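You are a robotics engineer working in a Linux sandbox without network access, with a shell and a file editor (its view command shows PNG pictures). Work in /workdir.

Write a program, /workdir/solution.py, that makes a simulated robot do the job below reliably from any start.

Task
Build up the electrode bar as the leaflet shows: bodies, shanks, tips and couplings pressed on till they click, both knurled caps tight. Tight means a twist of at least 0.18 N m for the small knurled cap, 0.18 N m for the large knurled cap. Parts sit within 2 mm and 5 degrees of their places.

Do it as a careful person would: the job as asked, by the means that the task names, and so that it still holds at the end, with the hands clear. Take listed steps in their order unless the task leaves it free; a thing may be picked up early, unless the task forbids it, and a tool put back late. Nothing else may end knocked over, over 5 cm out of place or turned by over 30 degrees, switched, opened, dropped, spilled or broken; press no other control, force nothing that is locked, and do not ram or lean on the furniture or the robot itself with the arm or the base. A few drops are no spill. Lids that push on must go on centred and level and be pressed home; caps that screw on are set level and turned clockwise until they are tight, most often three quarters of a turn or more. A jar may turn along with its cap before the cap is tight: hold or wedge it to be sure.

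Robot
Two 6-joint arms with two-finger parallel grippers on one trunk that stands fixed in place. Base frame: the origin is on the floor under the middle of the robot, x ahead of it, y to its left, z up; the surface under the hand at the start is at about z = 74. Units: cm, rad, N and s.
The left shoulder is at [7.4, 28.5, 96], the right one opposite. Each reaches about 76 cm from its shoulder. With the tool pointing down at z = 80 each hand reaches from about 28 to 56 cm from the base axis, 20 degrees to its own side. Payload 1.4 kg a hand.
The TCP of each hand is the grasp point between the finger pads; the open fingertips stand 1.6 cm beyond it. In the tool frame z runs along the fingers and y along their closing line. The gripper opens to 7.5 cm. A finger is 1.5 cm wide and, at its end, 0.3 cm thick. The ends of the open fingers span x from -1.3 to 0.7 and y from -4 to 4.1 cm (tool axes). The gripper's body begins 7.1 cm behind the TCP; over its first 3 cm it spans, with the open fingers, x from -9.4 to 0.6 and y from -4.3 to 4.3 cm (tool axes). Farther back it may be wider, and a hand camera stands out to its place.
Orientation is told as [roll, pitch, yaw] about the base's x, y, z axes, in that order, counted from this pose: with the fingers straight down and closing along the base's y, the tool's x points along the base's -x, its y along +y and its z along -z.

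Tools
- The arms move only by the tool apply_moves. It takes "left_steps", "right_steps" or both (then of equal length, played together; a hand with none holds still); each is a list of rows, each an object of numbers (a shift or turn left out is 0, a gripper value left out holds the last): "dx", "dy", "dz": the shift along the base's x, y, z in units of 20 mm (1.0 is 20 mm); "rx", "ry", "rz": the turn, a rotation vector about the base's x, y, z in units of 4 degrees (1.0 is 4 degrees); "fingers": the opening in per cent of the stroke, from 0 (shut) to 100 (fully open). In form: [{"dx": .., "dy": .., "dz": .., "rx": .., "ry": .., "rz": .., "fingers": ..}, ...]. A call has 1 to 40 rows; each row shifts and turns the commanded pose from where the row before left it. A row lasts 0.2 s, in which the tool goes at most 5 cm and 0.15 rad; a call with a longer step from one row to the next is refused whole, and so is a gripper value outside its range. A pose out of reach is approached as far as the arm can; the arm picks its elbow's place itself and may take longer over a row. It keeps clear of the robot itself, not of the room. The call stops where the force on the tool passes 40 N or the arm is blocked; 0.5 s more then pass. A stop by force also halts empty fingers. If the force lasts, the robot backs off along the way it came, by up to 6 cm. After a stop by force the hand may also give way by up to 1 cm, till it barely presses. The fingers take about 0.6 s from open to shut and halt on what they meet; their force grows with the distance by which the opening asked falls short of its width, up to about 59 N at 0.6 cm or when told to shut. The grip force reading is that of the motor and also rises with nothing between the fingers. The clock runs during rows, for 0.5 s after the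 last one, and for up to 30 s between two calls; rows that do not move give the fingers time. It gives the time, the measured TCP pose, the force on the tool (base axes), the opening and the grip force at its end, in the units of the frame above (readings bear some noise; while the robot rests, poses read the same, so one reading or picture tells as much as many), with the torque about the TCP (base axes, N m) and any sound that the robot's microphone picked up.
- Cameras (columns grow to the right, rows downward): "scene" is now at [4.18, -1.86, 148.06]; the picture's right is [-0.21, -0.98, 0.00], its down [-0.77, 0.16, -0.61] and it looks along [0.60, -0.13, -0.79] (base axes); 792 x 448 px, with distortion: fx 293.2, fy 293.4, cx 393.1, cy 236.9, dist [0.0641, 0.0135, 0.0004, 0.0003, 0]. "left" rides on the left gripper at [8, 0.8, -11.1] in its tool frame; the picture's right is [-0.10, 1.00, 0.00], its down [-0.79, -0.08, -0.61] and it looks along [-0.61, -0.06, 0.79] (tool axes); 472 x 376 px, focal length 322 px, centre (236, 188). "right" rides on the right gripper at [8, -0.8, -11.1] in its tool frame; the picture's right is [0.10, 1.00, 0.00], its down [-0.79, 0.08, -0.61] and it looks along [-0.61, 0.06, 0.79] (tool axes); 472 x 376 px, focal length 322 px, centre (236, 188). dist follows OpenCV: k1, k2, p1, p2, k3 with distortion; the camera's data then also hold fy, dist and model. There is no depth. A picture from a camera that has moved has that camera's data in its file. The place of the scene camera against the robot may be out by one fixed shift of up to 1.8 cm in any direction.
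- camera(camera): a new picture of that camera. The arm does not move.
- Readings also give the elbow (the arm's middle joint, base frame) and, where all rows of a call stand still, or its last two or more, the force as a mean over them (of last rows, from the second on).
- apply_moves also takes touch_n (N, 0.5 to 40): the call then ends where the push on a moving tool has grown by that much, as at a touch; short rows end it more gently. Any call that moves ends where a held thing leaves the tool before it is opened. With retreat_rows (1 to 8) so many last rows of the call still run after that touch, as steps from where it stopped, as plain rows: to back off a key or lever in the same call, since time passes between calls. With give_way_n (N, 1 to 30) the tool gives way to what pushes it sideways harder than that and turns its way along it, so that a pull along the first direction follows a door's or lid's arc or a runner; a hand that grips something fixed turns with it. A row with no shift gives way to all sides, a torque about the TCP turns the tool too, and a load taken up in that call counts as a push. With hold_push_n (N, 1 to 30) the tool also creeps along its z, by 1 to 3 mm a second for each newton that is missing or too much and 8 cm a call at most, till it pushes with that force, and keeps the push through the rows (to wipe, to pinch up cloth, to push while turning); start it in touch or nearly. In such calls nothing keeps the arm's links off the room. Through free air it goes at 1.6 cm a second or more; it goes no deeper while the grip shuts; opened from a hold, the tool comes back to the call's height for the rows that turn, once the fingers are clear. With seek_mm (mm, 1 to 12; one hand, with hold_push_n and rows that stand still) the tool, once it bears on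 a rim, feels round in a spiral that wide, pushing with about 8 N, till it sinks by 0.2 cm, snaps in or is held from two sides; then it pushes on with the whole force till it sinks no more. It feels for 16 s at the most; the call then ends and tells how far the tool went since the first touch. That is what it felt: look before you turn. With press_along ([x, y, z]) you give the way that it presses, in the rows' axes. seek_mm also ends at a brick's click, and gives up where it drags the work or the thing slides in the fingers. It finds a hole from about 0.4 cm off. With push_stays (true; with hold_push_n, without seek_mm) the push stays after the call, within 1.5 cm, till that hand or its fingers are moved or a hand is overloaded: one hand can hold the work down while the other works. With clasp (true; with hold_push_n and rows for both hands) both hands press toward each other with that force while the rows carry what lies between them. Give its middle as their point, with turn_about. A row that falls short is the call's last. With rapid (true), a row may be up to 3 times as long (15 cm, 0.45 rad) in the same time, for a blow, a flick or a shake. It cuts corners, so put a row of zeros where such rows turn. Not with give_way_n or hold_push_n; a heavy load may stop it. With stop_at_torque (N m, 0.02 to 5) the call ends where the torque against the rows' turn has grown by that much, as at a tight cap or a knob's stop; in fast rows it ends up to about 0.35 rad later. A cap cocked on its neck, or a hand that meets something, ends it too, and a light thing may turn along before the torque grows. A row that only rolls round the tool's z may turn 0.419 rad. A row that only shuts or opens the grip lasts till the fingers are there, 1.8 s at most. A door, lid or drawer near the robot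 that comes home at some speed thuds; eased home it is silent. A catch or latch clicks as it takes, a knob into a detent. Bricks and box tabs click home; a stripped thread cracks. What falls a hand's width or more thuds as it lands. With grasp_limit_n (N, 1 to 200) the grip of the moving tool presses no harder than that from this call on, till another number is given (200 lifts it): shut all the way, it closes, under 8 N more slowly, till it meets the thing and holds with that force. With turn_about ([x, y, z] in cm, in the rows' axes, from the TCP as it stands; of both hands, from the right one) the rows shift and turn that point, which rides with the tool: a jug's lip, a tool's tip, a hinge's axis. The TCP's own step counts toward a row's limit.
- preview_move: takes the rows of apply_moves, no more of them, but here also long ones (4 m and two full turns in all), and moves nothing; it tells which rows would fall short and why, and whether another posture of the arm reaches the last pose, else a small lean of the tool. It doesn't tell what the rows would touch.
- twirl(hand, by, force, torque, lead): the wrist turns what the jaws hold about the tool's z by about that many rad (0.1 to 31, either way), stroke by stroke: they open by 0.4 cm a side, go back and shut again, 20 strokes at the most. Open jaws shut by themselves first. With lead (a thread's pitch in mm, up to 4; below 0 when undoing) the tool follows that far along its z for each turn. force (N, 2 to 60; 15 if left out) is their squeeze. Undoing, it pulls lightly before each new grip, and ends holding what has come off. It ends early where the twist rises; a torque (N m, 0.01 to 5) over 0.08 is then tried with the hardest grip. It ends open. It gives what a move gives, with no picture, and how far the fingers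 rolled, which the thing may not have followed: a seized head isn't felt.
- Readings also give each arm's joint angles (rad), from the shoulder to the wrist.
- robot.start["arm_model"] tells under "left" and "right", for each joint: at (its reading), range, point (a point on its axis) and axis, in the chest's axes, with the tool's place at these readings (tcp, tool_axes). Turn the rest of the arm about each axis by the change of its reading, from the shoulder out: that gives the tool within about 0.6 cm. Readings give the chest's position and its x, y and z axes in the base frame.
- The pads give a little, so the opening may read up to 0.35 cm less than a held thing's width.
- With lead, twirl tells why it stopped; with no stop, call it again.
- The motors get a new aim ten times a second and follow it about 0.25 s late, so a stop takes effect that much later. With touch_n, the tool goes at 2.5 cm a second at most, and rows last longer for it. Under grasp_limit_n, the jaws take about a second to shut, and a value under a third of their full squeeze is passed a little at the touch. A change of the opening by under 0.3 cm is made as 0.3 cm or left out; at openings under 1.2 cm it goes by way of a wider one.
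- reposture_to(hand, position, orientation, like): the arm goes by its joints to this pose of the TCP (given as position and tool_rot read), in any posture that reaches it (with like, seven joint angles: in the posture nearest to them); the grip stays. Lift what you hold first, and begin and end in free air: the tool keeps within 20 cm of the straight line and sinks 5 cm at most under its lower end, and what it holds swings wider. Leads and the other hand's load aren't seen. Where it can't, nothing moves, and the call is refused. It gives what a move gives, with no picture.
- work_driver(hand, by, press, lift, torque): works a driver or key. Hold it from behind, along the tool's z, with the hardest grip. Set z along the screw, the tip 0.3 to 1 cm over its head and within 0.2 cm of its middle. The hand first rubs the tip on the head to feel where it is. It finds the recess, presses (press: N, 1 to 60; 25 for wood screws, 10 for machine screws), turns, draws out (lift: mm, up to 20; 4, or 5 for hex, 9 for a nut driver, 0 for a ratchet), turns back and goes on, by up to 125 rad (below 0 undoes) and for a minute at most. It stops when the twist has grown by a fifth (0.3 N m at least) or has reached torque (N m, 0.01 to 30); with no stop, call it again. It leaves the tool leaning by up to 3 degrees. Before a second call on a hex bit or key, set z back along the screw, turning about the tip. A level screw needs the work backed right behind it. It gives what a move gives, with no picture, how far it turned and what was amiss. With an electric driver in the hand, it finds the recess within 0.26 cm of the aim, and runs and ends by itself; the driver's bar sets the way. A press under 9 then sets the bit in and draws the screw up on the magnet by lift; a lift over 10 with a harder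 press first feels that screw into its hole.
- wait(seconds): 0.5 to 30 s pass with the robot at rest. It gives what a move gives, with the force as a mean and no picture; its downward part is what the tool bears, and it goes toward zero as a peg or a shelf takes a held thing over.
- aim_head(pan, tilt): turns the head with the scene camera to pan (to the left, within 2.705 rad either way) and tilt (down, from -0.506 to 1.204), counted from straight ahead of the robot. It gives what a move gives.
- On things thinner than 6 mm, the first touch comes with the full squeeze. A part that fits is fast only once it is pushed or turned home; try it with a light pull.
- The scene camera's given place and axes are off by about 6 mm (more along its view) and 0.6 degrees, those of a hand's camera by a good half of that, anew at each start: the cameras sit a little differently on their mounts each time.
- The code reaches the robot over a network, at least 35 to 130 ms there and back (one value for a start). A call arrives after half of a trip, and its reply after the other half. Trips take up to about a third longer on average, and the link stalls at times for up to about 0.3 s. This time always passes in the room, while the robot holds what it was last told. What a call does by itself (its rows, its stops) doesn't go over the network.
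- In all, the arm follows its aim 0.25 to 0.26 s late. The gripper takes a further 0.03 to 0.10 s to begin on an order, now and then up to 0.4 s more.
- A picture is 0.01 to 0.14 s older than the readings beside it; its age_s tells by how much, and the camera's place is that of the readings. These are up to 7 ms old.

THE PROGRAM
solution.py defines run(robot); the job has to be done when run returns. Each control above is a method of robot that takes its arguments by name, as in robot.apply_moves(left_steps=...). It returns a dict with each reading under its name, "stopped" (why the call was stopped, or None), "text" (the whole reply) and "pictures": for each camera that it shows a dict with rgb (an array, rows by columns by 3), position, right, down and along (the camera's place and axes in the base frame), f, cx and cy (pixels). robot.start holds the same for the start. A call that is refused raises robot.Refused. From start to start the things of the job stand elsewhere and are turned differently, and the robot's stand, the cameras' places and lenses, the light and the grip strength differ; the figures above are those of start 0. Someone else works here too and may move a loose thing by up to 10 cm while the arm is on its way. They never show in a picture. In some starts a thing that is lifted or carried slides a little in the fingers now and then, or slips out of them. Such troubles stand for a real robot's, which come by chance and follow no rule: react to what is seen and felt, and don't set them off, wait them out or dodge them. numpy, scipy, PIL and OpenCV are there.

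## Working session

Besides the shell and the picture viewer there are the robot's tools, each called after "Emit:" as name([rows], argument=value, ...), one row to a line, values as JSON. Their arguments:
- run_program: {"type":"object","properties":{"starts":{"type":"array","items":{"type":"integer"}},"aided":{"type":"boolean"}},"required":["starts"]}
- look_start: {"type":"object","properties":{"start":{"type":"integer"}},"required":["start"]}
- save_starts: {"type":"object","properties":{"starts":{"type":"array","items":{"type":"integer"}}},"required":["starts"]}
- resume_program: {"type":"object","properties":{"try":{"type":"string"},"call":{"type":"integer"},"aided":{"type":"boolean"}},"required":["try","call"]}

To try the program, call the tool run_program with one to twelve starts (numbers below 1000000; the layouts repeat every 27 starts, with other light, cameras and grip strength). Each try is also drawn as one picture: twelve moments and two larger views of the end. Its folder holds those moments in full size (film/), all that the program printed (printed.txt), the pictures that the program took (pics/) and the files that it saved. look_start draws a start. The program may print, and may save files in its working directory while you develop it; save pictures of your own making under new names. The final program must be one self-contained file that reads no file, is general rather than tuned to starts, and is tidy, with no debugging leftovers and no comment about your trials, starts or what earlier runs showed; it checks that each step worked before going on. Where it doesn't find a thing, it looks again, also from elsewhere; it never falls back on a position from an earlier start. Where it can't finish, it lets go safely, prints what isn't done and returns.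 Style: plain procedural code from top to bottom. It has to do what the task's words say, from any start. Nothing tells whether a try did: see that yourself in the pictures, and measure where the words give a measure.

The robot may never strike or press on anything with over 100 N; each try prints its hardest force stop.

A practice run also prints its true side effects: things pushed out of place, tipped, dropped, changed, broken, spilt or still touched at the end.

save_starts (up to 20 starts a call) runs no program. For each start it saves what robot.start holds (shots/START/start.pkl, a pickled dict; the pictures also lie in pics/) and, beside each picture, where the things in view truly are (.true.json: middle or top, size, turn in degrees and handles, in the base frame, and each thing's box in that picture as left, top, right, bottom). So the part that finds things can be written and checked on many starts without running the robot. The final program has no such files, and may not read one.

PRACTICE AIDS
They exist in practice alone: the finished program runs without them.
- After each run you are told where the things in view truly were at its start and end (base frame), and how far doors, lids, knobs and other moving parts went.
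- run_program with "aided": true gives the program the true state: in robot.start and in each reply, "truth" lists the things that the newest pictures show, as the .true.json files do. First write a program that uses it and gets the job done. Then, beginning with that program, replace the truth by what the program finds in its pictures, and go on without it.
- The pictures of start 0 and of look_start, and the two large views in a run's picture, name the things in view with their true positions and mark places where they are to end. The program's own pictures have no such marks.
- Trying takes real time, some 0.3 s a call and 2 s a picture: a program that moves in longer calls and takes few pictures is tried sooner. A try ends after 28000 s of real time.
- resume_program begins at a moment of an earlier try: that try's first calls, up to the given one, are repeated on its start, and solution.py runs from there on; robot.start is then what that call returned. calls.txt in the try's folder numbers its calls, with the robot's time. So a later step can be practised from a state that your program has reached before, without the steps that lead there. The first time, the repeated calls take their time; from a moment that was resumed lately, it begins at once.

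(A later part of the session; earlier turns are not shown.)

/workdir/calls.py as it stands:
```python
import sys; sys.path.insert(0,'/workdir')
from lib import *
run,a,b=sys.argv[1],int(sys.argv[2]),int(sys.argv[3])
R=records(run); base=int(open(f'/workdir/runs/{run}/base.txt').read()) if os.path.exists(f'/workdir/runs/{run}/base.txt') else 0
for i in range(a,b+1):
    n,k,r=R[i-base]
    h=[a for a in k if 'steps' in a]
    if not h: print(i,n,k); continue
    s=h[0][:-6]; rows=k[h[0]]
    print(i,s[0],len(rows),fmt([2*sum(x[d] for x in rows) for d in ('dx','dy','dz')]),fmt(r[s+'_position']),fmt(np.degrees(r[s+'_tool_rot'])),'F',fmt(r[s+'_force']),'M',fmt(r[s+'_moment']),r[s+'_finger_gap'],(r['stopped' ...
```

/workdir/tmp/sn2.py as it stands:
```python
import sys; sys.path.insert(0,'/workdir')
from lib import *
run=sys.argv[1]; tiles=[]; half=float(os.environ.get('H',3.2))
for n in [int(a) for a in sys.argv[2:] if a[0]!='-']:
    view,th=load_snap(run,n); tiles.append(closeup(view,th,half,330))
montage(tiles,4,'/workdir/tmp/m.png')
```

Emit:
run_program(starts=[312,313,314,315,316,317,318,319,320,321,322,323], aided=true)

```text
start 312: the program ran to its end; ended at 1898 s after 1167 calls; force stops 1, the hardest at 40 N; side effects: none; picture: runs/056_start312/film.png
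truly, at the start (base frame, cm): small insulating bush middle [44.2, -2.2, 75.4], turned -28.0 degrees; small ceramic pin middle [60.4, -13.8, 76.1], turned -108.0 degrees; large insulating bush middle [43.0, -37.1, 75.4], turned -163.0 degrees; large ceramic pin middle [67.1, -5.1, 76.1], turned 26.0 degrees; long copper shank middle [61.8, 6.7, 75.1], turned -22.0 degrees; domed welding tip middle [48.7, 35.4, 75.1], turned -162.0 degrees; short copper shank middle [66.5, 15.8, 75.1], turned -29.0 degrees; domed welding tip middle [54.7, 35.5, 75.1], turned 42.0 degrees; small electrode body middle [42.3, -18.4, 75.3], turned -64.0 degrees; small knurled cap middle [40.6, -8.6, 75.4], turned -94.0 degrees; large electrode body middle [49.3, -25.8, 75.7], turned 142.0 degrees; large knurled cap middle [70.1, -28.5, 75.4], turned -3.0 degrees; blue water coupling middle [39.3, 24.6, 75.0], turned -134.0 degrees; red water coupling middle [35.6, 10.0, 75.0], turned 16.0 degrees; black shank holder middle [56.6, 25.1, 75.4], turned -90.0 degrees; white stem holder middle [59.0, -29.0, 75.3], turned -90.0 degrees
truly, at the end (base frame, cm): small ceramic pin middle [53.0, 2.2, 82.5], turned -119.0 degrees; long copper shank middle [53.0, 8.2, 80.4], turned 117.0 degrees; domed welding tip middle [53.0, 8.2, 84.4], turned 167.0 degrees; short copper shank middle [53.0, -10.2, 79.4], turned -77.0 degrees; domed welding tip middle [53.0, -10.2, 82.4], turned -78.0 degrees; small electrode body middle [53.0, 2.2, 78.8], turned 96.0 degrees; small knurled cap middle [53.0, 2.2, 81.7], turned -75.0 degrees; large electrode body middle [53.0, -4.2, 78.8], turned -175.0 degrees; large knurled cap middle [53.0, -4.2, 81.7], turned 27.0 degrees; blue water coupling middle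 [53.0, 12.8, 79.2], turned 123.0 degrees; red water coupling middle [53.0, -14.8, 79.2], turned -104.0 degrees

start 313: the program ran to its end; ended at 1898 s after 1174 calls; force stops 0; side effects: none; picture: runs/056_start313/film.png
truly, at the start (base frame, cm): long water tube middle [45.8, 9.4, 78.5], turned -89.0 degrees; short water tube middle [51.8, 9.5, 77.5], turned -89.0 degrees; small insulating bush middle [36.9, -43.2, 75.4], turned 126.0 degrees; small ceramic pin middle [40.3, -46.1, 76.1], turned 165.0 degrees; large insulating bush middle [30.7, -11.7, 75.4], turned 159.0 degrees; large ceramic pin middle [58.5, -33.2, 76.1], turned 131.0 degrees; long copper shank middle [59.3, -10.6, 75.1], turned 133.0 degrees; domed welding tip middle [35.5, 2.7, 75.1], turned 135.0 degrees; short copper shank middle [48.5, -2.2, 75.1], turned 10.0 degrees; domed welding tip middle [57.4, -22.2, 75.1], turned -16.0 degrees; small electrode body middle [42.5, -41.3, 75.3], turned 34.0 degrees; small knurled cap middle [35.9, -9.7, 75.4], turned 76.0 degrees; large electrode body middle [35.8, -26.6, 75.7], turned 100.0 degrees; large knurled cap middle [43.9, -65.9, 75.4], turned 139.0 degrees; blue water coupling middle [66.5, 3.8, 75.0], turned -175.0 degrees; red water coupling middle [55.5, 16.4, 75.0], turned -121.0 degrees
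truly, at the end (base frame, cm): large ceramic pin middle [48.0, -24.2, 82.5], turned -39.0 degrees; long copper shank middle [48.0, -11.8, 80.4], turned -2.0 degrees; domed welding tip middle [48.0, -30.2, 82.3], turned 147.0 degrees; short copper shank middle [48.0, -30.2, 79.4], turned -117.0 degrees; domed welding tip middle [48.0, -11.8, 84.4], turned -170.0 degrees; small electrode body middle [48.0, -17.8, 78.8], turned 100.0 degrees; small knurled cap middle [48.0, -17.8, 81.7], turned 101.0 degrees; large electrode body middle [48.0, -24.2, 78.8], turned -140.0 degrees; large knurled cap middle [48.0, -24.2, 81.7], turned -87.0 degrees; blue water coupling middle [48.0, -7.2, 79.2], turned 152.0 degrees; red water coupling middle [48.0, -34.9, 79.2], turned -129.0 degrees; white stem holder middle [54.0, -49.0, 75.3], turned -90.0 degrees

start 314: the program ran to its end; ended at 1626 s after 984 calls; force stops 0; side effects: none; picture: runs/056_start314/film.png
truly, at the start (base frame, cm): long water tube middle [48.4, 27.9, 78.5], turned -91.0 degrees; short water tube middle [54.4, 27.8, 77.5], turned -91.0 degrees; small insulating bush middle [56.2, 3.7, 75.4], turned 105.0 degrees; small ceramic pin middle [36.7, -19.3, 76.1], turned 176.0 degrees; large insulating bush middle [31.9, -22.5, 75.4], turned 119.0 degrees; large ceramic pin middle [35.0, -32.8, 76.1], turned -125.0 degrees; long copper shank middle [55.9, -6.8, 75.1], turned -35.0 degrees; domed welding tip middle [60.9, -4.9, 75.1], turned -72.0 degrees; short copper shank middle [39.5, -5.2, 75.1], turned -160.0 degrees; domed welding tip middle [59.8, -15.5, 75.1], turned 163.0 degrees; small electrode body middle [36.1, -6.1, 75.3], turned -50.0 degrees; small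 knurled cap middle [34.4, -14.5, 75.4], turned -172.0 degrees; large electrode body middle [40.2, -34.6, 75.7], turned -91.0 degrees; large knurled cap middle [45.7, -19.3, 75.4], turned 117.0 degrees; blue water coupling middle [31.8, 18.2, 75.0], turned 90.0 degrees; red water coupling middle [61.3, 9.4, 75.0], turned -147.0 degrees
truly, at the end (base frame, cm): small ceramic pin middle [48.0, 2.2, 82.5], turned -162.0 degrees; large ceramic pin middle [48.0, -4.2, 82.5], turned -47.0 degrees; long copper shank middle [48.0, 8.2, 80.4], turned 55.0 degrees; domed welding tip middle [48.0, 8.2, 84.3], turned -127.0 degrees; short copper shank middle [48.0, -10.2, 79.4], turned 44.0 degrees; domed welding tip middle [48.0, -10.2, 82.3], turned 154.0 degrees; small electrode body middle [48.0, 2.2, 78.8], turned -148.0 degrees; small knurled cap middle [48.0, 2.2, 81.7], turned 84.0 degrees; large electrode body middle [48.0, -4.2, 78.8], turned 179.0 degrees; large knurled cap middle [48.0, -4.2, 81.7], turned -55.0 degrees; blue water coupling middle [48.0, 12.8, 79.2], turned 179.0 degrees; red water coupling middle [48.0, -14.8, 79.2], turned -140.0 degrees

start 315: the program ran to its end; ended at 1623 s after 965 calls; force stops 0; side effects: none; picture: runs/056_start315/film.png
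truly, at the start (base frame, cm): long water tube middle [41.2, 33.9, 78.5], turned -69.0 degrees; short water tube middle [46.8, 36.0, 77.5], turned -69.0 degrees; small insulating bush middle [34.4, -7.8, 75.4], turned 37.0 degrees; small ceramic pin middle [54.2, -32.2, 76.1], turned -5.0 degrees; large insulating bush middle [39.2, -5.0, 75.4], turned -136.0 degrees; large ceramic pin middle [36.4, -21.5, 76.1], turned 140.0 degrees; long copper shank middle [56.3, 15.4, 75.1], turned -90.0 degrees; domed welding tip middle [38.5, 8.6, 75.1], turned 42.0 degrees; short copper shank middle [37.4, 30.6, 75.1], turned 88.0 degrees; domed welding tip middle [32.7, 20.4, 75.1], turned -68.0 degrees; small electrode body middle [42.3, 1.8, 75.5], turned 116.0 degrees; small knurled cap middle [60.1, -3.1, 75.4], turned 118.0 degrees; large electrode body middle [44.0, -25.2, 75.7], turned -168.0 degrees; large knurled cap middle [62.4, 4.3, 75.4], turned -180.0 degrees; blue water coupling middle [52.1, 22.3, 75.0], turned -23.0 degrees; red water coupling middle [57.8, 30.4, 75.0], turned -47.0 degrees
truly, at the end (base frame, cm): large ceramic pin middle [48.0, 0.8, 82.5], turned 20.0 degrees; long copper shank middle [48.0, 13.2, 80.4], turned 79.0 degrees; domed welding tip middle [48.0, -5.2, 82.3], turned 170.0 degrees; short copper shank middle [48.0, -5.2, 79.4], turned -148.0 degrees; domed welding tip middle [48.0, 13.2, 84.3], turned -43.0 degrees; small electrode body middle [48.0, 7.2, 78.8], turned -126.0 degrees; small knurled cap middle [48.0, 7.2, 81.7], turned 93.0 degrees; large electrode body middle [48.0, 0.8, 78.8], turned -164.0 degrees; large knurled cap middle [48.0, 0.8, 81.7], turned -149.0 degrees; blue water coupling middle [48.0, 17.8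, 79.2], turned 69.0 degrees; red water coupling middle [48.0, -9.8, 79.2], turned -179.0 degrees; black shank holder middle [47.8, 33.4, 75.4], turned -69.0 degrees

start 316: the program ran to its end; ended at 2127 s after 1337 calls; force stops 0; side effects: el water blue is still touched; picture: runs/056_start316/film.png
truly, at the start (base frame, cm): long water tube middle [44.3, 34.9, 78.5], turned -99.0 degrees; short water tube middle [50.3, 34.0, 77.5], turned -99.0 degrees; small insulating bush middle [45.3, 18.7, 75.4], turned 132.0 degrees; small ceramic pin middle [41.0, -32.2, 76.1], turned 155.0 degrees; large insulating bush middle [62.6, -7.2, 75.4], turned -160.0 degrees; large ceramic pin middle [63.0, -13.8, 76.1], turned 25.0 degrees; long copper shank middle [56.8, 13.6, 75.1], turned 44.0 degrees; domed welding tip middle [61.0, 8.3, 75.1], turned 110.0 degrees; short copper shank middle [59.5, 36.4, 75.1], turned 123.0 degrees; domed welding tip middle [35.9, 6.0, 75.1], turned -107.0 degrees; small electrode body middle [60.9, 2.0, 75.3], turned 50.0 degrees; small knurled cap middle [33.4, 10.4, 75.4], turned -88.0 degrees; large electrode body middle [54.4, -20.2, 75.7], turned 78.0 degrees; large knurled cap middle [33.0, -16.2, 75.4], turned 126.0 degrees; blue water coupling middle [64.7, 20.1, 75.0], turned 70.0 degrees; red water coupling middle [40.3, 36.9, 75.0], turned -117.0 degrees
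truly, at the end (base frame, cm): small ceramic pin middle [48.0, 2.2, 82.5], turned -162.0 degrees; large ceramic pin middle [48.0, -4.2, 82.5], turned 13.0 degrees; long copper shank middle [48.0, 8.2, 80.4], turned 71.0 degrees; domed welding tip middle [48.0, 8.2, 84.4], turned 128.0 degrees; short copper shank middle [48.0, -10.2, 79.4], turned -125.0 degrees; domed welding tip middle [48.0, -10.2, 82.4], turned -149.0 degrees; small electrode body middle [48.0, 2.2, 78.8], turned 58.0 degrees; small knurled cap middle [48.0, 2.2, 81.7], turned -103.0 degrees; large electrode body middle [48.0, -4.2, 78.8], turned -148.0 degrees; large knurled cap middle [48.0, -4.2, 81.7], turned 120.0 degrees; blue water coupling middle [20.6, 48.0, 95.6], turned 164.0 degrees; red water coupling middle [40.3, 36.9, 75.0], turned -117.0 degrees; black shank holder middle [49.7, 31.1, 75.4], turned -100.0 degrees

start 317: the program ran to its end; ended at 2139 s after 1328 calls; force stops 0; side effects: none; picture: runs/056_start317/film.png
truly, at the start (base frame, cm): long water tube middle [47.2, 29.8, 78.5], turned -94.0 degrees; small insulating bush middle [34.4, -35.2, 75.4], turned -166.0 degrees; small ceramic pin middle [44.7, -32.9, 76.1], turned 125.0 degrees; large insulating bush middle [58.0, -24.5, 75.4], turned -176.0 degrees; large ceramic pin middle [38.3, -31.8, 76.1], turned 126.0 degrees; long copper shank middle [35.4, 1.4, 75.1], turned -13.0 degrees; domed welding tip middle [40.8, -16.3, 75.1], turned -177.0 degrees; short copper shank middle [38.6, 16.7, 75.1], turned 41.0 degrees; domed welding tip middle [61.9, -4.3, 75.1], turned -126.0 degrees; small electrode body middle [64.9, -39.6, 75.3], turned -31.0 degrees; small knurled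 cap middle [35.0, -6.9, 75.4], turned -121.0 degrees; large electrode body middle [39.2, -22.5, 75.7], turned -27.0 degrees; large knurled cap middle [50.3, -43.6, 75.4], turned -64.0 degrees; blue water coupling middle [33.2, 13.7, 75.0], turned 50.0 degrees; red water coupling middle [45.7, 13.9, 75.0], turned 107.0 degrees; black shank holder middle [53.0, 26.6, 75.4], turned -94.0 degrees
truly, at the end (base frame, cm): large ceramic pin middle [48.0, -9.3, 82.5], turned -95.0 degrees; long copper shank middle [48.0, 3.2, 80.4], turned 54.0 degrees; domed welding tip middle [48.0, -15.2, 82.3], turned -168.0 degrees; short copper shank middle [48.0, -15.2, 79.4], turned -100.0 degrees; domed welding tip middle [48.0, 3.2, 84.3], turned 173.0 degrees; small electrode body middle [48.0, -2.8, 78.8], turned 139.0 degrees; small knurled cap middle [48.0, -2.8, 81.7], turned 80.0 degrees; large electrode body middle [48.0, -9.2, 78.8], turned -160.0 degrees; large knurled cap middle [48.0, -9.2, 81.7], turned 0.0 degrees; blue water coupling middle [48.0, 7.8, 79.2], turned 68.0 degrees; red water coupling middle [48.0, -19.8, 79.2], turned -32.0 degrees; white stem holder middle [54.0, -34.0, 75.3], turned -90.0 degrees

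start 318: the program ran to its end; ended at 1571 s after 955 calls; force stops 0; side effects: none; picture: runs/056_start318/film.png
truly, at the start (base frame, cm): long water tube middle [50.0, 24.8, 78.5], turned -90.0 degrees; short water tube middle [56.0, 24.8, 77.5], turned -90.0 degrees; small insulating bush middle [44.6, -13.7, 75.4], turned -98.0 degrees; small ceramic pin middle [63.8, -24.6, 76.1], turned -93.0 degrees; large insulating bush middle [64.5, 13.7, 75.4], turned 118.0 degrees; long copper shank middle [66.7, 32.1, 75.1], turned -117.0 degrees; domed welding tip middle [40.3, 6.4, 75.1], turned 128.0 degrees; short copper shank middle [40.4, -5.1, 75.1], turned -155.0 degrees; domed welding tip middle [37.1, 2.0, 75.1], turned 75.0 degrees; small electrode body middle [65.4, -9.8, 75.3], turned 116.0 degrees; small knurled cap middle [39.7, -37.1, 75.4], turned -77.0 degrees; large electrode body middle [45.1, -6.2, 75.7], turned -172.0 degrees; large knurled cap middle [39.9, -13.5, 75.4], turned -74.0 degrees; blue water coupling middle [48.6, 30.7, 75.0], turned -23.0 degrees; red water coupling middle [64.7, 6.6, 75.0], turned 129.0 degrees; black shank holder middle [56.0, 22.0, 75.4], turned -90.0 degrees
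truly, at the end (base frame, cm): large ceramic pin middle [53.0, -9.2, 82.5], turned 115.0 degrees; long copper shank middle [53.0, 3.2, 80.4], turned 70.0 degrees; domed welding tip middle [53.0, 3.2, 84.3], turned 179.0 degrees; short copper shank middle [53.0, -15.2, 79.4], turned 31.0 degrees; domed welding tip middle [53.0, -15.2, 82.3], turned -46.0 degrees; small electrode body middle [53.0, -2.8, 78.8], turned 162.0 degrees; small knurled cap middle [53.0, -2.8, 81.7], turned -10.0 degrees; large electrode body middle [53.0, -9.2, 78.8], turned 11.0 degrees; large knurled cap middle [53.0, -9.2, 81.7], turned 143.0 degrees; blue water coupling middle [53.0, 7.8, 79.2], turned 81.0 degrees; red water coupling middle [53.0, -19.8, 79.2], turned -110.0 degrees

start 319: the program ran to its end; ended at 1853 s after 1138 calls; force stops 0; side effects: none; picture: runs/056_start319/film.png
truly, at the start (base frame, cm): long water tube middle [43.3, 54.5, 78.5], turned -86.0 degrees; short water tube middle [49.3, 55.0, 77.5], turned -86.0 degrees; small insulating bush middle [61.2, 32.0, 75.4], turned 142.0 degrees; small ceramic pin middle [57.3, -15.8, 76.1], turned -79.0 degrees; large insulating bush middle [59.4, 5.4, 75.4], turned 16.0 degrees; large ceramic pin middle [41.9, 13.0, 76.1], turned 45.0 degrees; long copper shank middle [46.0, 21.1, 75.1], turned -74.0 degrees; domed welding tip middle [40.3, 37.4, 75.1], turned 0.0 degrees; short copper shank middle [61.0, 14.9, 75.1], turned -75.0 degrees; domed welding tip middle [46.4, 7.3, 75.1], turned 3.0 degrees; small electrode body middle [46.8, 28.8, 75.6], turned -141.0 degrees; small knurled cap middle [40.9, -6.4, 75.4], turned -127.0 degrees; large electrode body middle [38.1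, 18.5, 75.7], turned 133.0 degrees; large knurled cap middle [48.9, -1.6, 75.4], turned -160.0 degrees; red water coupling middle [66.6, 23.8, 75.0], turned 169.0 degrees; white stem holder middle [59.0, -4.0, 75.3], turned -90.0 degrees
truly, at the end (base frame, cm): long copper shank middle [53.0, 33.2, 80.4], turned 102.0 degrees; domed welding tip middle [53.0, 14.8, 82.3], turned 21.0 degrees; short copper shank middle [53.0, 14.8, 79.4], turned -105.0 degrees; domed welding tip middle [53.0, 33.2, 84.3], turned -126.0 degrees; small electrode body middle [53.0, 27.2, 78.8], turned 115.0 degrees; small knurled cap middle [53.0, 27.2, 81.7], turned -111.0 degrees; large electrode body middle [53.0, 20.8, 78.8], turned -178.0 degrees; large knurled cap middle [53.0, 20.8, 81.7], turned 55.0 degrees; blue water coupling middle [53.0, 37.8, 79.2], turned -39.0 degrees; red water coupling middle [53.0, 10.2, 79.2], turned -130.0 degrees; black shank holder middle [49.5, 52.2, 75.4], turned -86.0 degrees

start 320: the program ran to its end; ended at 1775 s after 1039 calls; force stops 0; side effects: none; picture: runs/056_start320/film.png
truly, at the start (base frame, cm): long water tube middle [44.2, 37.0, 78.5], turned -89.0 degrees; short water tube middle [50.2, 37.1, 77.5], turned -89.0 degrees; small insulating bush middle [32.4, 30.4, 75.4], turned -87.0 degrees; small ceramic pin middle [66.2, -31.0, 76.1], turned -146.0 degrees; large insulating bush middle [38.9, -11.6, 75.4], turned -53.0 degrees; large ceramic pin middle [47.8, -9.1, 74.9], turned 1.0 degrees; long copper shank middle [60.6, 19.5, 75.1], turned 63.0 degrees; domed welding tip middle [43.7, 46.7, 75.1], turned 149.0 degrees; domed welding tip middle [37.9, 25.5, 75.1], turned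 99.0 degrees; small electrode body middle [35.9, 3.5, 75.3], turned -71.0 degrees; small knurled cap middle [33.5, -12.6, 75.4], turned -168.0 degrees; large electrode body middle [54.0, -6.1, 75.9], turned -69.0 degrees; large knurled cap middle [43.2, -17.8, 75.4], turned 93.0 degrees; blue water coupling middle [46.2, 26.9, 75.0], turned -24.0 degrees; red water coupling middle [55.6, 17.2, 75.0], turned 149.0 degrees; black shank holder middle [50.2, 34.3, 75.4], turned -89.0 degrees
truly, at the end (base frame, cm): large ceramic pin middle [48.0, 5.8, 82.5], turned -152.0 degrees; long copper shank middle [48.0, 18.2, 80.4], turned 77.0 degrees; domed welding tip middle [48.0, -0.2, 82.4], turned 82.0 degrees; short copper shank middle [48.0, -0.2, 79.4], turned -68.0 degrees; domed welding tip middle [48.0, 18.2, 84.4], turned 175.0 degrees; small electrode body middle [48.0, 12.2, 78.8], turned 90.0 degrees; small knurled cap middle [48.0, 12.2, 81.7], turned 22.0 degrees; large electrode body middle [48.0, 5.8, 78.8], turned -128.0 degrees; large knurled cap middle [48.0, 5.8, 81.7], turned 88.0 degrees; blue water coupling middle [48.0, 22.8, 79.2], turned 131.0 degrees; red water coupling middle [48.0, -4.8, 79.2], turned 178.0 degrees; black shank holder middle [50.2, 34.3, 75.4], turned -89.0 degrees

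start 321: the program ran to its end; ended at 1925 s after 1176 calls; force stops 1, the hardest at 40 N; side effects: none; picture: runs/056_start321/film.png
truly, at the start (base frame, cm): long water tube middle [53.1, 31.8, 78.5], turned -91.0 degrees; short water tube middle [59.1, 31.8, 77.5], turned -91.0 degrees; small insulating bush middle [61.3, 0.2, 75.4], turned -35.0 degrees; small ceramic pin middle [63.2, -9.2, 76.1], turned -144.0 degrees; large insulating bush middle [60.3, -5.2, 75.4], turned 141.0 degrees; large ceramic pin middle [38.5, -26.9, 76.1], turned -17.0 degrees; long copper shank middle [49.8, 40.1, 75.1], turned 154.0 degrees; domed welding tip middle [48.5, -21.4, 75.1], turned -3.0 degrees; short copper shank middle [45.5, 27.9, 75.1], turned -98.0 degrees; domed welding tip middle [67.9, -3.0, 75.1], turned 137.0 degrees; small electrode body middle [41.7, -19.5, 75.3], turned -136.0 degrees; small knurled cap middle [63.8, 5.1, 75.4], turned -151.0 degrees; large electrode body middle [46.4, -14.3, 75.7], turned -156.0 degrees; large knurled cap middle [47.2, -32.9, 75.4], turned -160.0 degrees; red water coupling middle [35.3, 26.8, 75.0], turned 146.0 degrees; black shank holder middle [59.0, 29.0, 75.4], turned -91.0 degrees
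truly, at the end (base frame, cm): large ceramic pin middle [53.0, 0.8, 82.5], turned -71.0 degrees; long copper shank middle [53.0, 13.2, 80.4], turned 87.0 degrees; domed welding tip middle [53.0, -5.2, 82.4], turned 80.0 degrees; short copper shank middle [53.0, -5.2, 79.4], turned 180.0 degrees; domed welding tip middle [53.0, 13.2, 84.3], turned 97.0 degrees; small electrode body middle [53.0, 7.2, 78.8], turned 91.0 degrees; small knurled cap middle [53.0, 7.2, 81.7], turned 151.0 degrees; large electrode body middle [53.0, 0.8, 78.8], turned -128.0 degrees; large knurled cap middle [53.0, 0.8, 81.7], turned 109.0 degrees; blue water coupling middle [53.0, 17.8, 79.2], turned 79.0 degrees; red water coupling middle [53.0, -9.8, 79.2], turned -125.0 degrees

start 322: the program ran to its end; ended at 1869 s after 1105 calls; force stops 0; side effects: none; picture: runs/056_start322/film.png
truly, at the start (base frame, cm): long water tube middle [45.0, 29.8, 78.5], turned -90.0 degrees; short water tube middle [51.0, 29.8, 77.5], turned -90.0 degrees; small insulating bush middle [37.5, 0.6, 75.4], turned -143.0 degrees; small ceramic pin middle [51.0, -42.4, 76.1], turned 162.0 degrees; large insulating bush middle [38.7, 9.0, 75.4], turned 1.0 degrees; large ceramic pin middle [72.1, -35.1, 76.1], turned -108.0 degrees; long copper shank middle [58.8, 11.0, 75.1], turned -29.0 degrees; domed welding tip middle [35.2, -6.8, 75.1], turned 48.0 degrees; short copper shank middle [55.6, 33.8, 75.1], turned -177.0 degrees; domed welding tip middle [60.1, -6.8, 75.1], turned 15.0 degrees; small electrode body middle [59.4, -17.7, 75.3], turned -33.0 degrees; small knurled cap middle [61.4, -12.3, 75.4], turned 78.0 degrees; large electrode body middle [41.9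, -20.2, 75.7], turned -83.0 degrees; large knurled cap middle [42.4, -29.9, 75.4], turned -177.0 degrees; blue water coupling middle [63.7, 37.0, 75.0], turned -19.0 degrees; red water coupling middle [57.7, 16.3, 75.0], turned -62.0 degrees
truly, at the end (base frame, cm): large ceramic pin middle [48.0, -4.2, 82.5], turned -107.0 degrees; long copper shank middle [48.0, 8.2, 80.4], turned 115.0 degrees; domed welding tip middle [48.0, -10.2, 82.4], turned -165.0 degrees; short copper shank middle [48.0, -10.2, 79.4], turned -34.0 degrees; domed welding tip middle [48.0, 8.2, 84.3], turned -2.0 degrees; small electrode body middle [48.0, 2.2, 78.8], turned 134.0 degrees; small knurled cap middle [48.0, 2.2, 81.7], turned 74.0 degrees; large electrode body middle [48.0, -4.2, 78.8], turned -140.0 degrees; large knurled cap middle [48.0, -4.2, 81.7], turned 1.0 degrees; blue water coupling middle [48.0, 12.8, 79.2], turned 82.0 degrees; red water coupling middle [48.0, -14.8, 79.2], turned 124.0 degrees; black shank holder middle [51.0, 27.0, 75.4], turned -90.0 degrees

start 323: the program ran to its end; ended at 1892 s after 1168 calls; force stops 0; side effects: none; picture: runs/056_start323/film.png
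truly, at the start (base frame, cm): long water tube middle [53.5, 19.8, 78.5], turned -94.0 degrees; short water tube middle [59.5, 19.4, 77.5], turned -94.0 degrees; small insulating bush middle [44.5, 0.4, 75.4], turned -27.0 degrees; small ceramic pin middle [41.8, -18.8, 76.1], turned -84.0 degrees; large insulating bush middle [44.0, -41.7, 75.4], turned 53.0 degrees; large ceramic pin middle [47.6, -30.3, 76.1], turned 77.0 degrees; long copper shank middle [44.7, 14.4, 75.1], turned 42.0 degrees; domed welding tip middle [43.5, -7.1, 75.1], turned 93.0 degrees; short copper shank middle [60.0, 27.4, 75.1], turned 122.0 degrees; domed welding tip middle [46.1, 20.2, 75.1], turned 108.0 degrees; small electrode body middle [64.0, -5.8, 75.3], turned -101.0 degrees; small knurled cap middle [49.7, -37.6, 75.4], turned -2.0 degrees; large electrode body middle [36.0, -32.5, 75.7], turned 84.0 degrees; blue water coupling middle [64.3, 6.6, 75.0], turned 98.0 degrees; red water coupling middle [72.2, 17.1, 75.0], turned -28.0 degrees; white stem holder middle [59.0, -39.0, 75.3], turned -90.0 degrees
truly, at the end (base frame, cm): large ceramic pin middle [53.0, -14.2, 82.5], turned -165.0 degrees; long copper shank middle [53.0, -1.8, 80.4], turned 147.0 degrees; domed welding tip middle [53.0, -1.8, 84.3], turned 122.0 degrees; short copper shank middle [53.0, -20.2, 79.4], turned -74.0 degrees; domed welding tip middle [53.0, -20.2, 82.3], turned 57.0 degrees; small electrode body middle [53.0, -7.8, 78.8], turned -168.0 degrees; small knurled cap middle [53.0, -7.8, 81.7], turned -134.0 degrees; large electrode body middle [53.0, -14.2, 78.8], turned -178.0 degrees; large knurled cap middle [53.0, -14.2, 81.7], turned -78.0 degrees; blue water coupling middle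 [53.0, 2.8, 79.3], turned 139.0 degrees; red water coupling middle [53.0, -24.8, 79.2], turned -148.0 degrees
```

```bash
cd /workdir; grep -c TROUBLE runs/056_start*/out.txt; grep TROUBLE runs/056_start*/out.txt | grep -v start316 | cut -c10-150; awk '/== blue coupling/{f=1} f{print}' runs/056_start316/out.txt | grep -v "^  end" | cut -c1-190 | head -90
```

```text
runs/056_start312/out.txt:1
runs/056_start313/out.txt:1
runs/056_start314/out.txt:0
runs/056_start315/out.txt:0
runs/056_start316/out.txt:9
runs/056_start317/out.txt:1
runs/056_start318/out.txt:1
runs/056_start319/out.txt:0
runs/056_start320/out.txt:0
runs/056_start321/out.txt:2
runs/056_start322/out.txt:3
runs/056_start323/out.txt:1
start312/out.txt:  TROUBLE the first tip isn't between the fingers 927
start313/out.txt:  TROUBLE the small body isn't between the fingers 99
start317/out.txt:  TROUBLE stopped in row 5 (right hand): the held thing left the tool; the commanded pose is now the measured one 932
start318/out.txt:  TROUBLE the fingers didn't close on the small cap 329
start321/out.txt:  TROUBLE the first tip isn't between the fingers 938
start321/out.txt:  TROUBLE the red coupling didn't click 1157
start322/out.txt:  TROUBLE there is no way to bring the short shank to its place 777
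start322/out.txt:  TROUBLE the red coupling isn't between the fingers 1009
start322/out.txt:  TROUBLE stopped in row 5 (left hand): the held thing left the tool; the commanded pose is now the measured one 1025
start323/out.txt:  TROUBLE stopped in row 5 (left hand): the held thing left the tool; the commanded pose is now the measured one 737
== blue coupling t 1405.8
  examine (64.7 20.6 75.0) fit 0.89 seen 1.00 lead 0.12 T[0.01 0.45 -0.03 t90/90] #852
  plan 7.1 l s55 l2.2 c3.7 yaw-96 -> l s55 l2.2 c3.4 yaw10 
  take 0.97 0.82 (-0.04 -0.23 -0.15) T[-0.03 0.22 -0.18 t90/90] #856
  #860 shut 1.96 err (0.09 -0.06 0.13) 0.4deg gap 1.85
  held 0.81 (0.06 -0.03 0.03) 0.3deg T[-0.04 0.22 -0.09 t91/90] #862 
  plan 2.1 l sinf l0.0 c1.3 yaw-97 -> l sinf l0.0 c2.1 yaw10 
  seat (0.14 0.06 0.00) (-0.62 -0.03)
  held 0.85 (-0.05 0.00 0.06) -0.9deg T[0.24 0.13 0.04 t1/0] #865 
  peck 1.35 (0.03 0.65) from (-0.02 -0.01 1.90) to (0.35 -0.14 1.02) F (0.80 -0.90 9.10)
  held 0.84 (-0.01 0.00 0.01) -0.6deg T[0.29 0.12 0.05 t2/2] #874 
  peck 1.35 (0.14 0.06) from (-0.03 -0.03 1.89) to (-0.25 -0.11 0.50) F (2.60 -0.60 7.80)
  in (-0.25 -0.11 0.50) F (2.60 -0.60 7.80)
  left T[0.18 -0.22 -1.10 t0/7]
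  over (0.39 0.29 0.27 0.33 0.23 0.20 0.13) 1.00 (0.01 0.01 0.01) T[0.18 -0.22 -1.10 t0/7] #886
  TROUBLE the blue coupling isn't between the fingers 886
  over (0.34 0.26 0.37 0.29 0.24 0.16 0.23) 1.00 (-0.01 -0.01 -0.01) T[0.18 -0.22 -1.10 t0/7] #887
  over (0.45 0.39 0.42 0.70 0.60 0.39 0.27) 1.00 (-0.02 0.00 -0.01) T[0.18 -0.22 -1.10 t0/7] #891
  over (0.30 0.35 0.21 0.19 0.15 0.24 0.27) 1.00 (-0.04 -0.00 0.02) T[0.18 -0.22 -1.10 t0/7] #894
  over (0.13 0.23 0.28 0.25 0.22 0.25 0.19) 0.75 (-0.01 -0.02 0.03) T[0.18 -0.22 -1.10 t0/7] #897
  over (0.36 0.27 0.27 0.35 0.40 0.19 0.19) 0.84 (-0.06 -0.01 0.01) T[0.18 -0.22 -1.10 t0/7] #901
  TROUBLE the blue coupling isn't between the fingers 901
  over (0.36 0.31 0.34 0.35 0.46 0.24 0.21) 0.73 (-0.06 0.00 -0.01) T[0.18 -0.22 -1.10 t0/7] #902
  over (0.46 0.41 0.49 0.61 0.69 0.24 0.24) 1.00 (0.01 0.02 0.01) T[0.18 -0.22 -1.10 t0/7] #906
  over (0.35 0.47 0.27 0.36 0.33 0.22 0.48) 0.68 (-0.01 -0.01 -0.00) T[0.18 -0.22 -1.10 t0/7] #909
  no sighting
  over (0.35 0.34 0.38 0.33 0.30 0.30 0.25) 1.00 (0.03 0.04 0.03) T[0.18 -0.22 -1.10 t0/7] #912
  over (0.35 0.38 0.32 0.25 0.28 0.27 0.19) 1.00 (0.02 0.01 0.01) T[0.18 -0.22 -1.10 t0/7] #916
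  TROUBLE the blue coupling isn't between the fingers 916
  over (0.22 0.32 0.37 0.23 0.27 0.24 0.25) 0.67 (0.02 -0.02 0.01) T[0.18 -0.22 -1.10 t0/7] #917
  over (0.06 0.04 0.07 0.23 0.14 0.17 0.12) 0.93 (0.01 -0.00 0.01) T[-2.62 1.88 -4.80 t0/32] #921
  over (0.11 0.15 0.14 0.28 0.25 0.09 0.18) 1.00 (0.01 0.01 -0.01) T[1.28 0.18 -2.00 t0/16] #925
  over (0.00 0.09 0.15 0.07 0.02 0.02 0.11) 1.00 (-0.00 0.05 0.02) T[4.28 2.18 -1.30 t0/24] #929
  TROUBLE the blue coupling isn't down in its place 929
  over (0.00 0.08 0.16 0.07 0.03 0.03 0.10) 1.00 (0.00 0.05 0.02) T[4.28 2.18 -1.30 t0/24] #930
  over (0.05 0.07 0.06 0.24 0.19 0.18 0.09) 0.88 (-0.01 0.01 -0.01) T[-2.62 1.78 -4.90 t0/32] #934
  over (0.09 0.12 0.15 0.22 0.22 0.21 0.29) 0.69 (-0.01 0.01 -0.00) T[1.78 -0.02 -1.40 t0/22] #938
  over (0.05 0.04 0.04 0.14 0.03 0.04 0.08) 1.00 (-0.01 -0.00 -0.01) T[0.48 2.48 -7.20 t0/32] #942
  TROUBLE the blue coupling is nowhere to be seen 1020
  no sighting
  over (0.00 0.00 0.00 0.00 0.00 0.00 0.00) 0.00 (0.00 0.00 0.00) T[27.58 -35.22 -16.40 t0/5] #1021
  no sighting
  over (0.15 0.09 0.21 0.16 0.20 0.25 0.22) 0.77 (-0.01 0.01 -0.00) T[27.58 -35.22 -16.40 t0/5] #1024
  over (0.19 0.25 0.22 0.18 0.24 0.29 0.30) 1.00 (-0.00 -0.00 -0.00) T[27.58 -35.22 -16.40 t0/5] #1027
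  over (0.09 0.13 0.09 0.27 0.19 0.20 0.20) 1.00 (-0.00 0.01 -0.00) T[27.58 -35.22 -16.40 t0/5] #1030
  TROUBLE the blue coupling is nowhere to be seen 1098
  no sighting
  over (0.00 0.00 0.00 0.00 0.00 0.00 0.00) 0.00 (0.00 0.00 0.00) T[27.68 -35.32 -16.40 t0/4] #1099
  no sighting
  over (0.27 0.27 0.19 0.21 0.24 0.17 0.24) 1.00 (-0.01 -0.00 -0.00) T[27.68 -35.32 -16.40 t0/4] #1102
  over (0.25 0.17 0.20 0.18 0.26 0.27 0.24) 0.72 (-0.00 0.00 0.00) T[27.68 -35.32 -16.40 t0/4] #1105
  over (0.11 0.13 0.21 0.27 0.19 0.26 0.20) 1.00 (0.01 -0.01 0.00) T[27.68 -35.32 -16.40 t0/4] #1108
  TROUBLE the blue coupling is nowhere to be seen 1176
  no sighting
  over (0.00 0.00 0.00 0.00 0.00 0.00 0.00) 0.00 (0.00 0.00 0.00) T[27.28 -35.32 -16.50 t0/4] #1177
  over (0.10 0.31 0.30 0.19 0.20 0.26 0.29) 1.00 (-0.01 0.03 0.01) T[27.28 -35.32 -16.50 t0/4] #1180
  over (0.34 0.35 0.28 0.31 0.20 0.26 0.35) 0.96 (-0.03 0.01 -0.00) T[27.28 -35.32 -16.50 t0/4] #1183
  over (0.19 0.13 0.12 0.21 0.22 0.15 0.09) 1.00 (-0.01 -0.00 -0.01) T[27.28 -35.32 -16.50 t0/4] #1186
  TROUBLE the blue coupling is nowhere to be seen 1264
  over (0.00 0.00 0.00 0.00 0.00 0.00 0.00) 0.00 (0.00 0.00 0.00) T[27.28 -35.22 -16.40 t0/5] #1265
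  no sighting
  over (0.25 0.34 0.27 0.30 0.27 0.31 0.25) 1.00 (-0.02 0.01 0.00) T[27.28 -35.22 -16.40 t0/5] #1268
  over (0.17 0.29 0.28 0.20 0.21 0.24 0.29) 0.67 (-0.00 0.01 0.00) T[27.28 -35.22 -16.40 t0/5] #1271
  over (0.11 0.09 0.14 0.19 0.04 0.13 0.17) 1.00 (-0.00 0.00 -0.00) T[27.28 -35.12 -16.40 t0/5] #1274
  TROUBLE the blue coupling is nowhere to be seen 1335
Stopped: the blue coupling is nowhere to be seen
Not done: blue coupling, red coupling
== end t 2127.0 clicks 6
real 1744 cpu 136 MB 549
```

```bash
cd /workdir && python3 calls.py 056_start316 914 922 | cut -c1-220; cat src/p4*.py | sed -n 95,235p; python3 tmp/sn2.py 056_start316 886 891 894 901 906 916 917 921
```

```text
914 l 10 (-2.05 2.02 -2.16) (47.8 12.6 84.7) (-1.49 1.20 34.3) F (2.30 -0.50 0.70) M (-0.01 0.01 -0.02) 3.3 
915 l 2 (0.04 0.10 -0.19) (47.7 12.6 84.3) (-1.20 2.12 34.4) F (-3.30 1.40 0.20) M (0.01 -0.02 -0.03) 3.3 
916 camera {'camera': 'left'}
917 camera {'camera': 'left'}
918 l 1 (0.00 0.00 0.00) (47.7 12.6 84.2) (-1.20 2.01 34.6) F (1.70 -1.20 0.80) M (0.07 0.03 -0.05) 1.0 
919 l 12 (1.48 0.06 3.27) (49.3 12.6 87.5) (-20.0 -22.4 -20.5) F (0.50 -1.00 0.70) M (0.03 0.01 0.01) 1.0 
920 l 1 (0.00 0.00 0.00) (49.3 12.6 87.5) (-20.0 -22.4 -20.5) F (0.00 -0.70 0.40) M (0.03 0.02 0.03) 1.0 
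921 camera {'camera': 'left'}
922 l 1 (0.00 0.00 0.00) (49.3 12.6 87.5) (-20.0 -22.4 -20.5) F (0.10 -0.30 1.30) M (0.04 0.03 0.00) 1.0 


def room_between_hands(pos, rot, gap, other_gap):
    """The spare room of a hand at poses given in the other hand's tool frame."""
    points, margins = hand_points(gap)
    points = carried(pos, rot, points).astype(np.float32)
    hulls = map(ConvexHull, hand_pieces(other_gap, True))
    planes = [np.unique(hull.equations.round(4), axis=0).astype(np.float32) for hull in hulls]
    return (np.min([(points @ faces[:, :3].T + faces[:, 3]).max(-1) for faces in planes], axis=0) - margins).min(-1)


def room_between_arms(hand, q, other_q):
    """The spare room between the arms' links."""
    links = []
    for name, angles in ((hand, q), (OTHER[hand], other_q)):
        _, rot, joints, _ = true_chain(name, angles)
        ends = np.vstack([joints[1:5], joints[4] + 6 * rot[:, 2]])
        links.append(np.vstack([np.linspace(a, b, 5) for a, b in zip(ends, ends[1:])]))
    return np.linalg.norm(links[0][:, None] - links[1], axis=2).min() - 13


def relative(frame, pos, rot):
    """Poses as seen from a frame."""
    return (pos - frame[0]) @ frame[1], frame[1].T @ rot


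def compose(frame, pos, rot):
    return frame[0] + (frame[1] @ pos[..., None])[..., 0], frame[1] @ rot


def inverted(pos, rot):
    return -pos @ rot, rot.T


def backed(pos, rot, distance):
    """Tool poses drawn back along the fingers."""
    return pos - distance * rot[..., 2], rot


def room_on_the_way(hand, stations):
    """The spare room as the hand's joints move evenly from station to station."""
    arm, other = ARM[hand], ARM[OTHER[hand]]
    angles = [readings_for(hand, *station) for station in stations]
    angles = np.vstack([np.linspace(a, b, int(np.abs(b - a).max() / 0.04) + 2) for a, b in zip(angles, angles[1:])])
    pos, rot = (np.array(column) for column in zip(*(true_chain(hand, q)[:2] for q in angles)))
    room = np.minimum(hand_room(pos, rot, arm['gap'], THINGS.get(arm['held'])).min(0), motor_room(hand, pos, rot, angles))
    if np.linalg.norm(pos - pose(OTHER[hand])[0], axis=1).min() < 50:
        room = np.minimum(room, room_between_hands(*relative(pose(OTHER[hand]), pos, rot), arm['gap'], other['gap']))
    return np.minimum(room, [room_between_arms(hand, q, other['q']) for q in angles])


def parking(hand):
    return np.array([20, 48 * SIDE[hand], 100.0]), tool_rotation(0.5 * SIDE[hand])


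def lifted(hand, station):
    """Stations above or behind a station that the arm reaches, the nearest first."""
    pos, rot = station
    inward = unit(np.array([6, 30 * SIDE[hand], pos[2]]) - pos)
    shifts = 6 * UP, -6 * rot[:, 2], 6 * UP + 5 * inward, 12 * UP + 4 * inward, 10 * UP + 12 * inward
    return [[]] + [[(pos + shift, rot)] for shift in shifts if ease(hand, pos + shift, rot) > -0.2]


def shunned(hand, pos, rot):
    """A cost for poses like those in which something has gone wrong."""
    return sum(3 * (np.linalg.norm((pos - at)[:, :2], axis=1) < 5) * np.exp(-2 * ((rot - turned) ** 2).sum((1, 2)))
               for name, at, turned in WORLD['failed'] if name == hand)


def set_fingers(hand, gap):
    """Opens or shuts an empty hand, after drawing it back till the fingers have room for that."""
    gaps = np.linspace(ARM[hand]['gap'], gap, 6)
    for _ in range(4):
        if min(hand_room(*pose(hand), between)[0] for between in gaps) > 0.5:
            break
        must(move(hand, *backed(*pose(hand), 1.8), step=1.0))
    must(stay(hand, 1, gap))


def clear_way(hand, goal):
    """The stations of a way to a pose that has room enough. Near its ends, a way can't have more room than they have."""
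    start, home = pose(hand), (np.array([30, 22 * SIDE[hand], 96.0]), tool_rotation(-0.3 * SIDE[hand]))
    ways = [first + between + last for between in ([], [home]) for first in lifted(hand, start) for last in lifted(hand, goal)]
    ways.sort(key=lambda way: sum(1 + 3 * (station is home) + 3 * (ease(hand, *station) < 0.2) for station in way))
    best, best_spare, passable = [], -np.inf, True
    for way in ways:
        room = room_on_the_way(hand, [start, *way, goal])
        ramp = 0.15 * np.arange(len(room))
        needed = np.minimum(1.25, np.minimum(room[0] + ramp, room[-1] + ramp[::-1]))
        if (room - needed).min() > best_spare:
            best, best_spare, passable = way, (room - needed).min(), (room - np.minimum(needed, 0.4 * needed)).min() >= -0.35
        if best_spare > -0.1:
            break
    if not passable:
        raise Trouble(f'the {hand} hand has no clear way')
    return [*best, goal]


def travel(hand, pos, rot, gap=None):
    """Takes the hand to a pose by a way that is clear."""
    arm, WORLD['aim'] = ARM[hand], (hand, pos, rot)
    if gap is not None and abs(gap - arm['gap']) > 0.3:
        set_fingers(hand, gap)
    angles = [arm['q']] + [readings_for(hand, *station) for station in clear_way(hand, (pos, rot))]
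    path = [step for a, b in zip(angles, angles[1:]) for step in jointwise(hand, a, b)]
    arm['trim'] = np.zeros(6)
    must(play(hand, path + [command_for(hand, angles[-1])]))
    arrive(hand, angles[-1], np.clip(angles[-1] - angles[-2], -JOINT_LAG, JOINT_LAG))


def park(hand):
    if np.linalg.norm(pose(hand)[0] - parking(hand)[0]) > 4:
        travel(hand, *parking(hand))


def viewpoint(hand, points, distance, earlier=(), gap=0.0):
    """The tool pose from which the hand's camera shows these points best, and from another side than before."""
    grid = np.meshgrid(np.arange(-160, 161, 16), np.arange(-24, 49, 12), (-15, 0, 15), (0.25, 0.45))
    yaw, lean, roll, ray = (a.ravel() for a in grid)
    rot = tool_rotation(*np.radians([yaw, lean, roll]))
    rays = (rot @ np.stack([-np.sin(ray), 0 * ray, np.cos(ray)], -1)[..., None])[..., 0]
    mount, target = ARM[hand]['mount'], points.mean(0)
    rot, rays, far = np.tile(rot, (3, 1, 1)), np.tile(rays, (3, 1)), np.repeat([1, 1.25, 1.6], len(rot))
    eyes = target - distance * far[:, None] * rays
    pos = eyes - rot @ mount[0]
    spare_reach = ease(hand, pos, rot)
    reached = (spare_reach > 0.2) & (pos[:, 0] > 20)
    pos, rot, rays, far, eyes, spare_reach = (a[reached] for a in (pos, rot, rays, far, eyes, spare_reach))
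    camera = dict(WORLD['lens'][hand], pos=mount[0], rot=mount[1])
    mask = grown(paint(np.zeros(camera['size'], np.uint8), camera, hand_pieces(gap, False)), 10)
    shown = unmasked(framed(mask), project(camera, (points - pos[:, None]) @ rot)) & in_sight(points, eyes[:, None])
    cost = 5 * (1 - shown.mean(1)) + 2 * (far - 1) + 3 * np.maximum(0.8 + rays[:, 2], 0) + shunned(hand, pos, rot)
    cost += 0.15 * np.linalg.norm(readings_for(hand, pos, rot) - ARM[hand]['q'], axis=1) + 1.5 * np.maximum(0.5 - spare_reach, 0)
    for view in earlier:
        cost += 1.2 * np.exp(-(np.linalg.norm(rays - unit(target - view['pos']), axis=1) / 0.4) ** 2)
        if view['name'] == hand:
            cost += 0.5 * np.exp(-(np.linalg.norm(rot[:, :, 1] - view['tools'][hand][1][:, 1], axis=1) / 0.7) ** 2)
    for i in np.argsort(cost)[:200]:
        if min(hand_room(pos[i], rot[i], max(gap, 3), THINGS.get(ARM[hand]['held']))) > 1.0 and pos[i][2] > TABLE + 7:
            return pos[i], rot[i]
    raise Trouble(f'the {hand} hand finds no place to look from')
```

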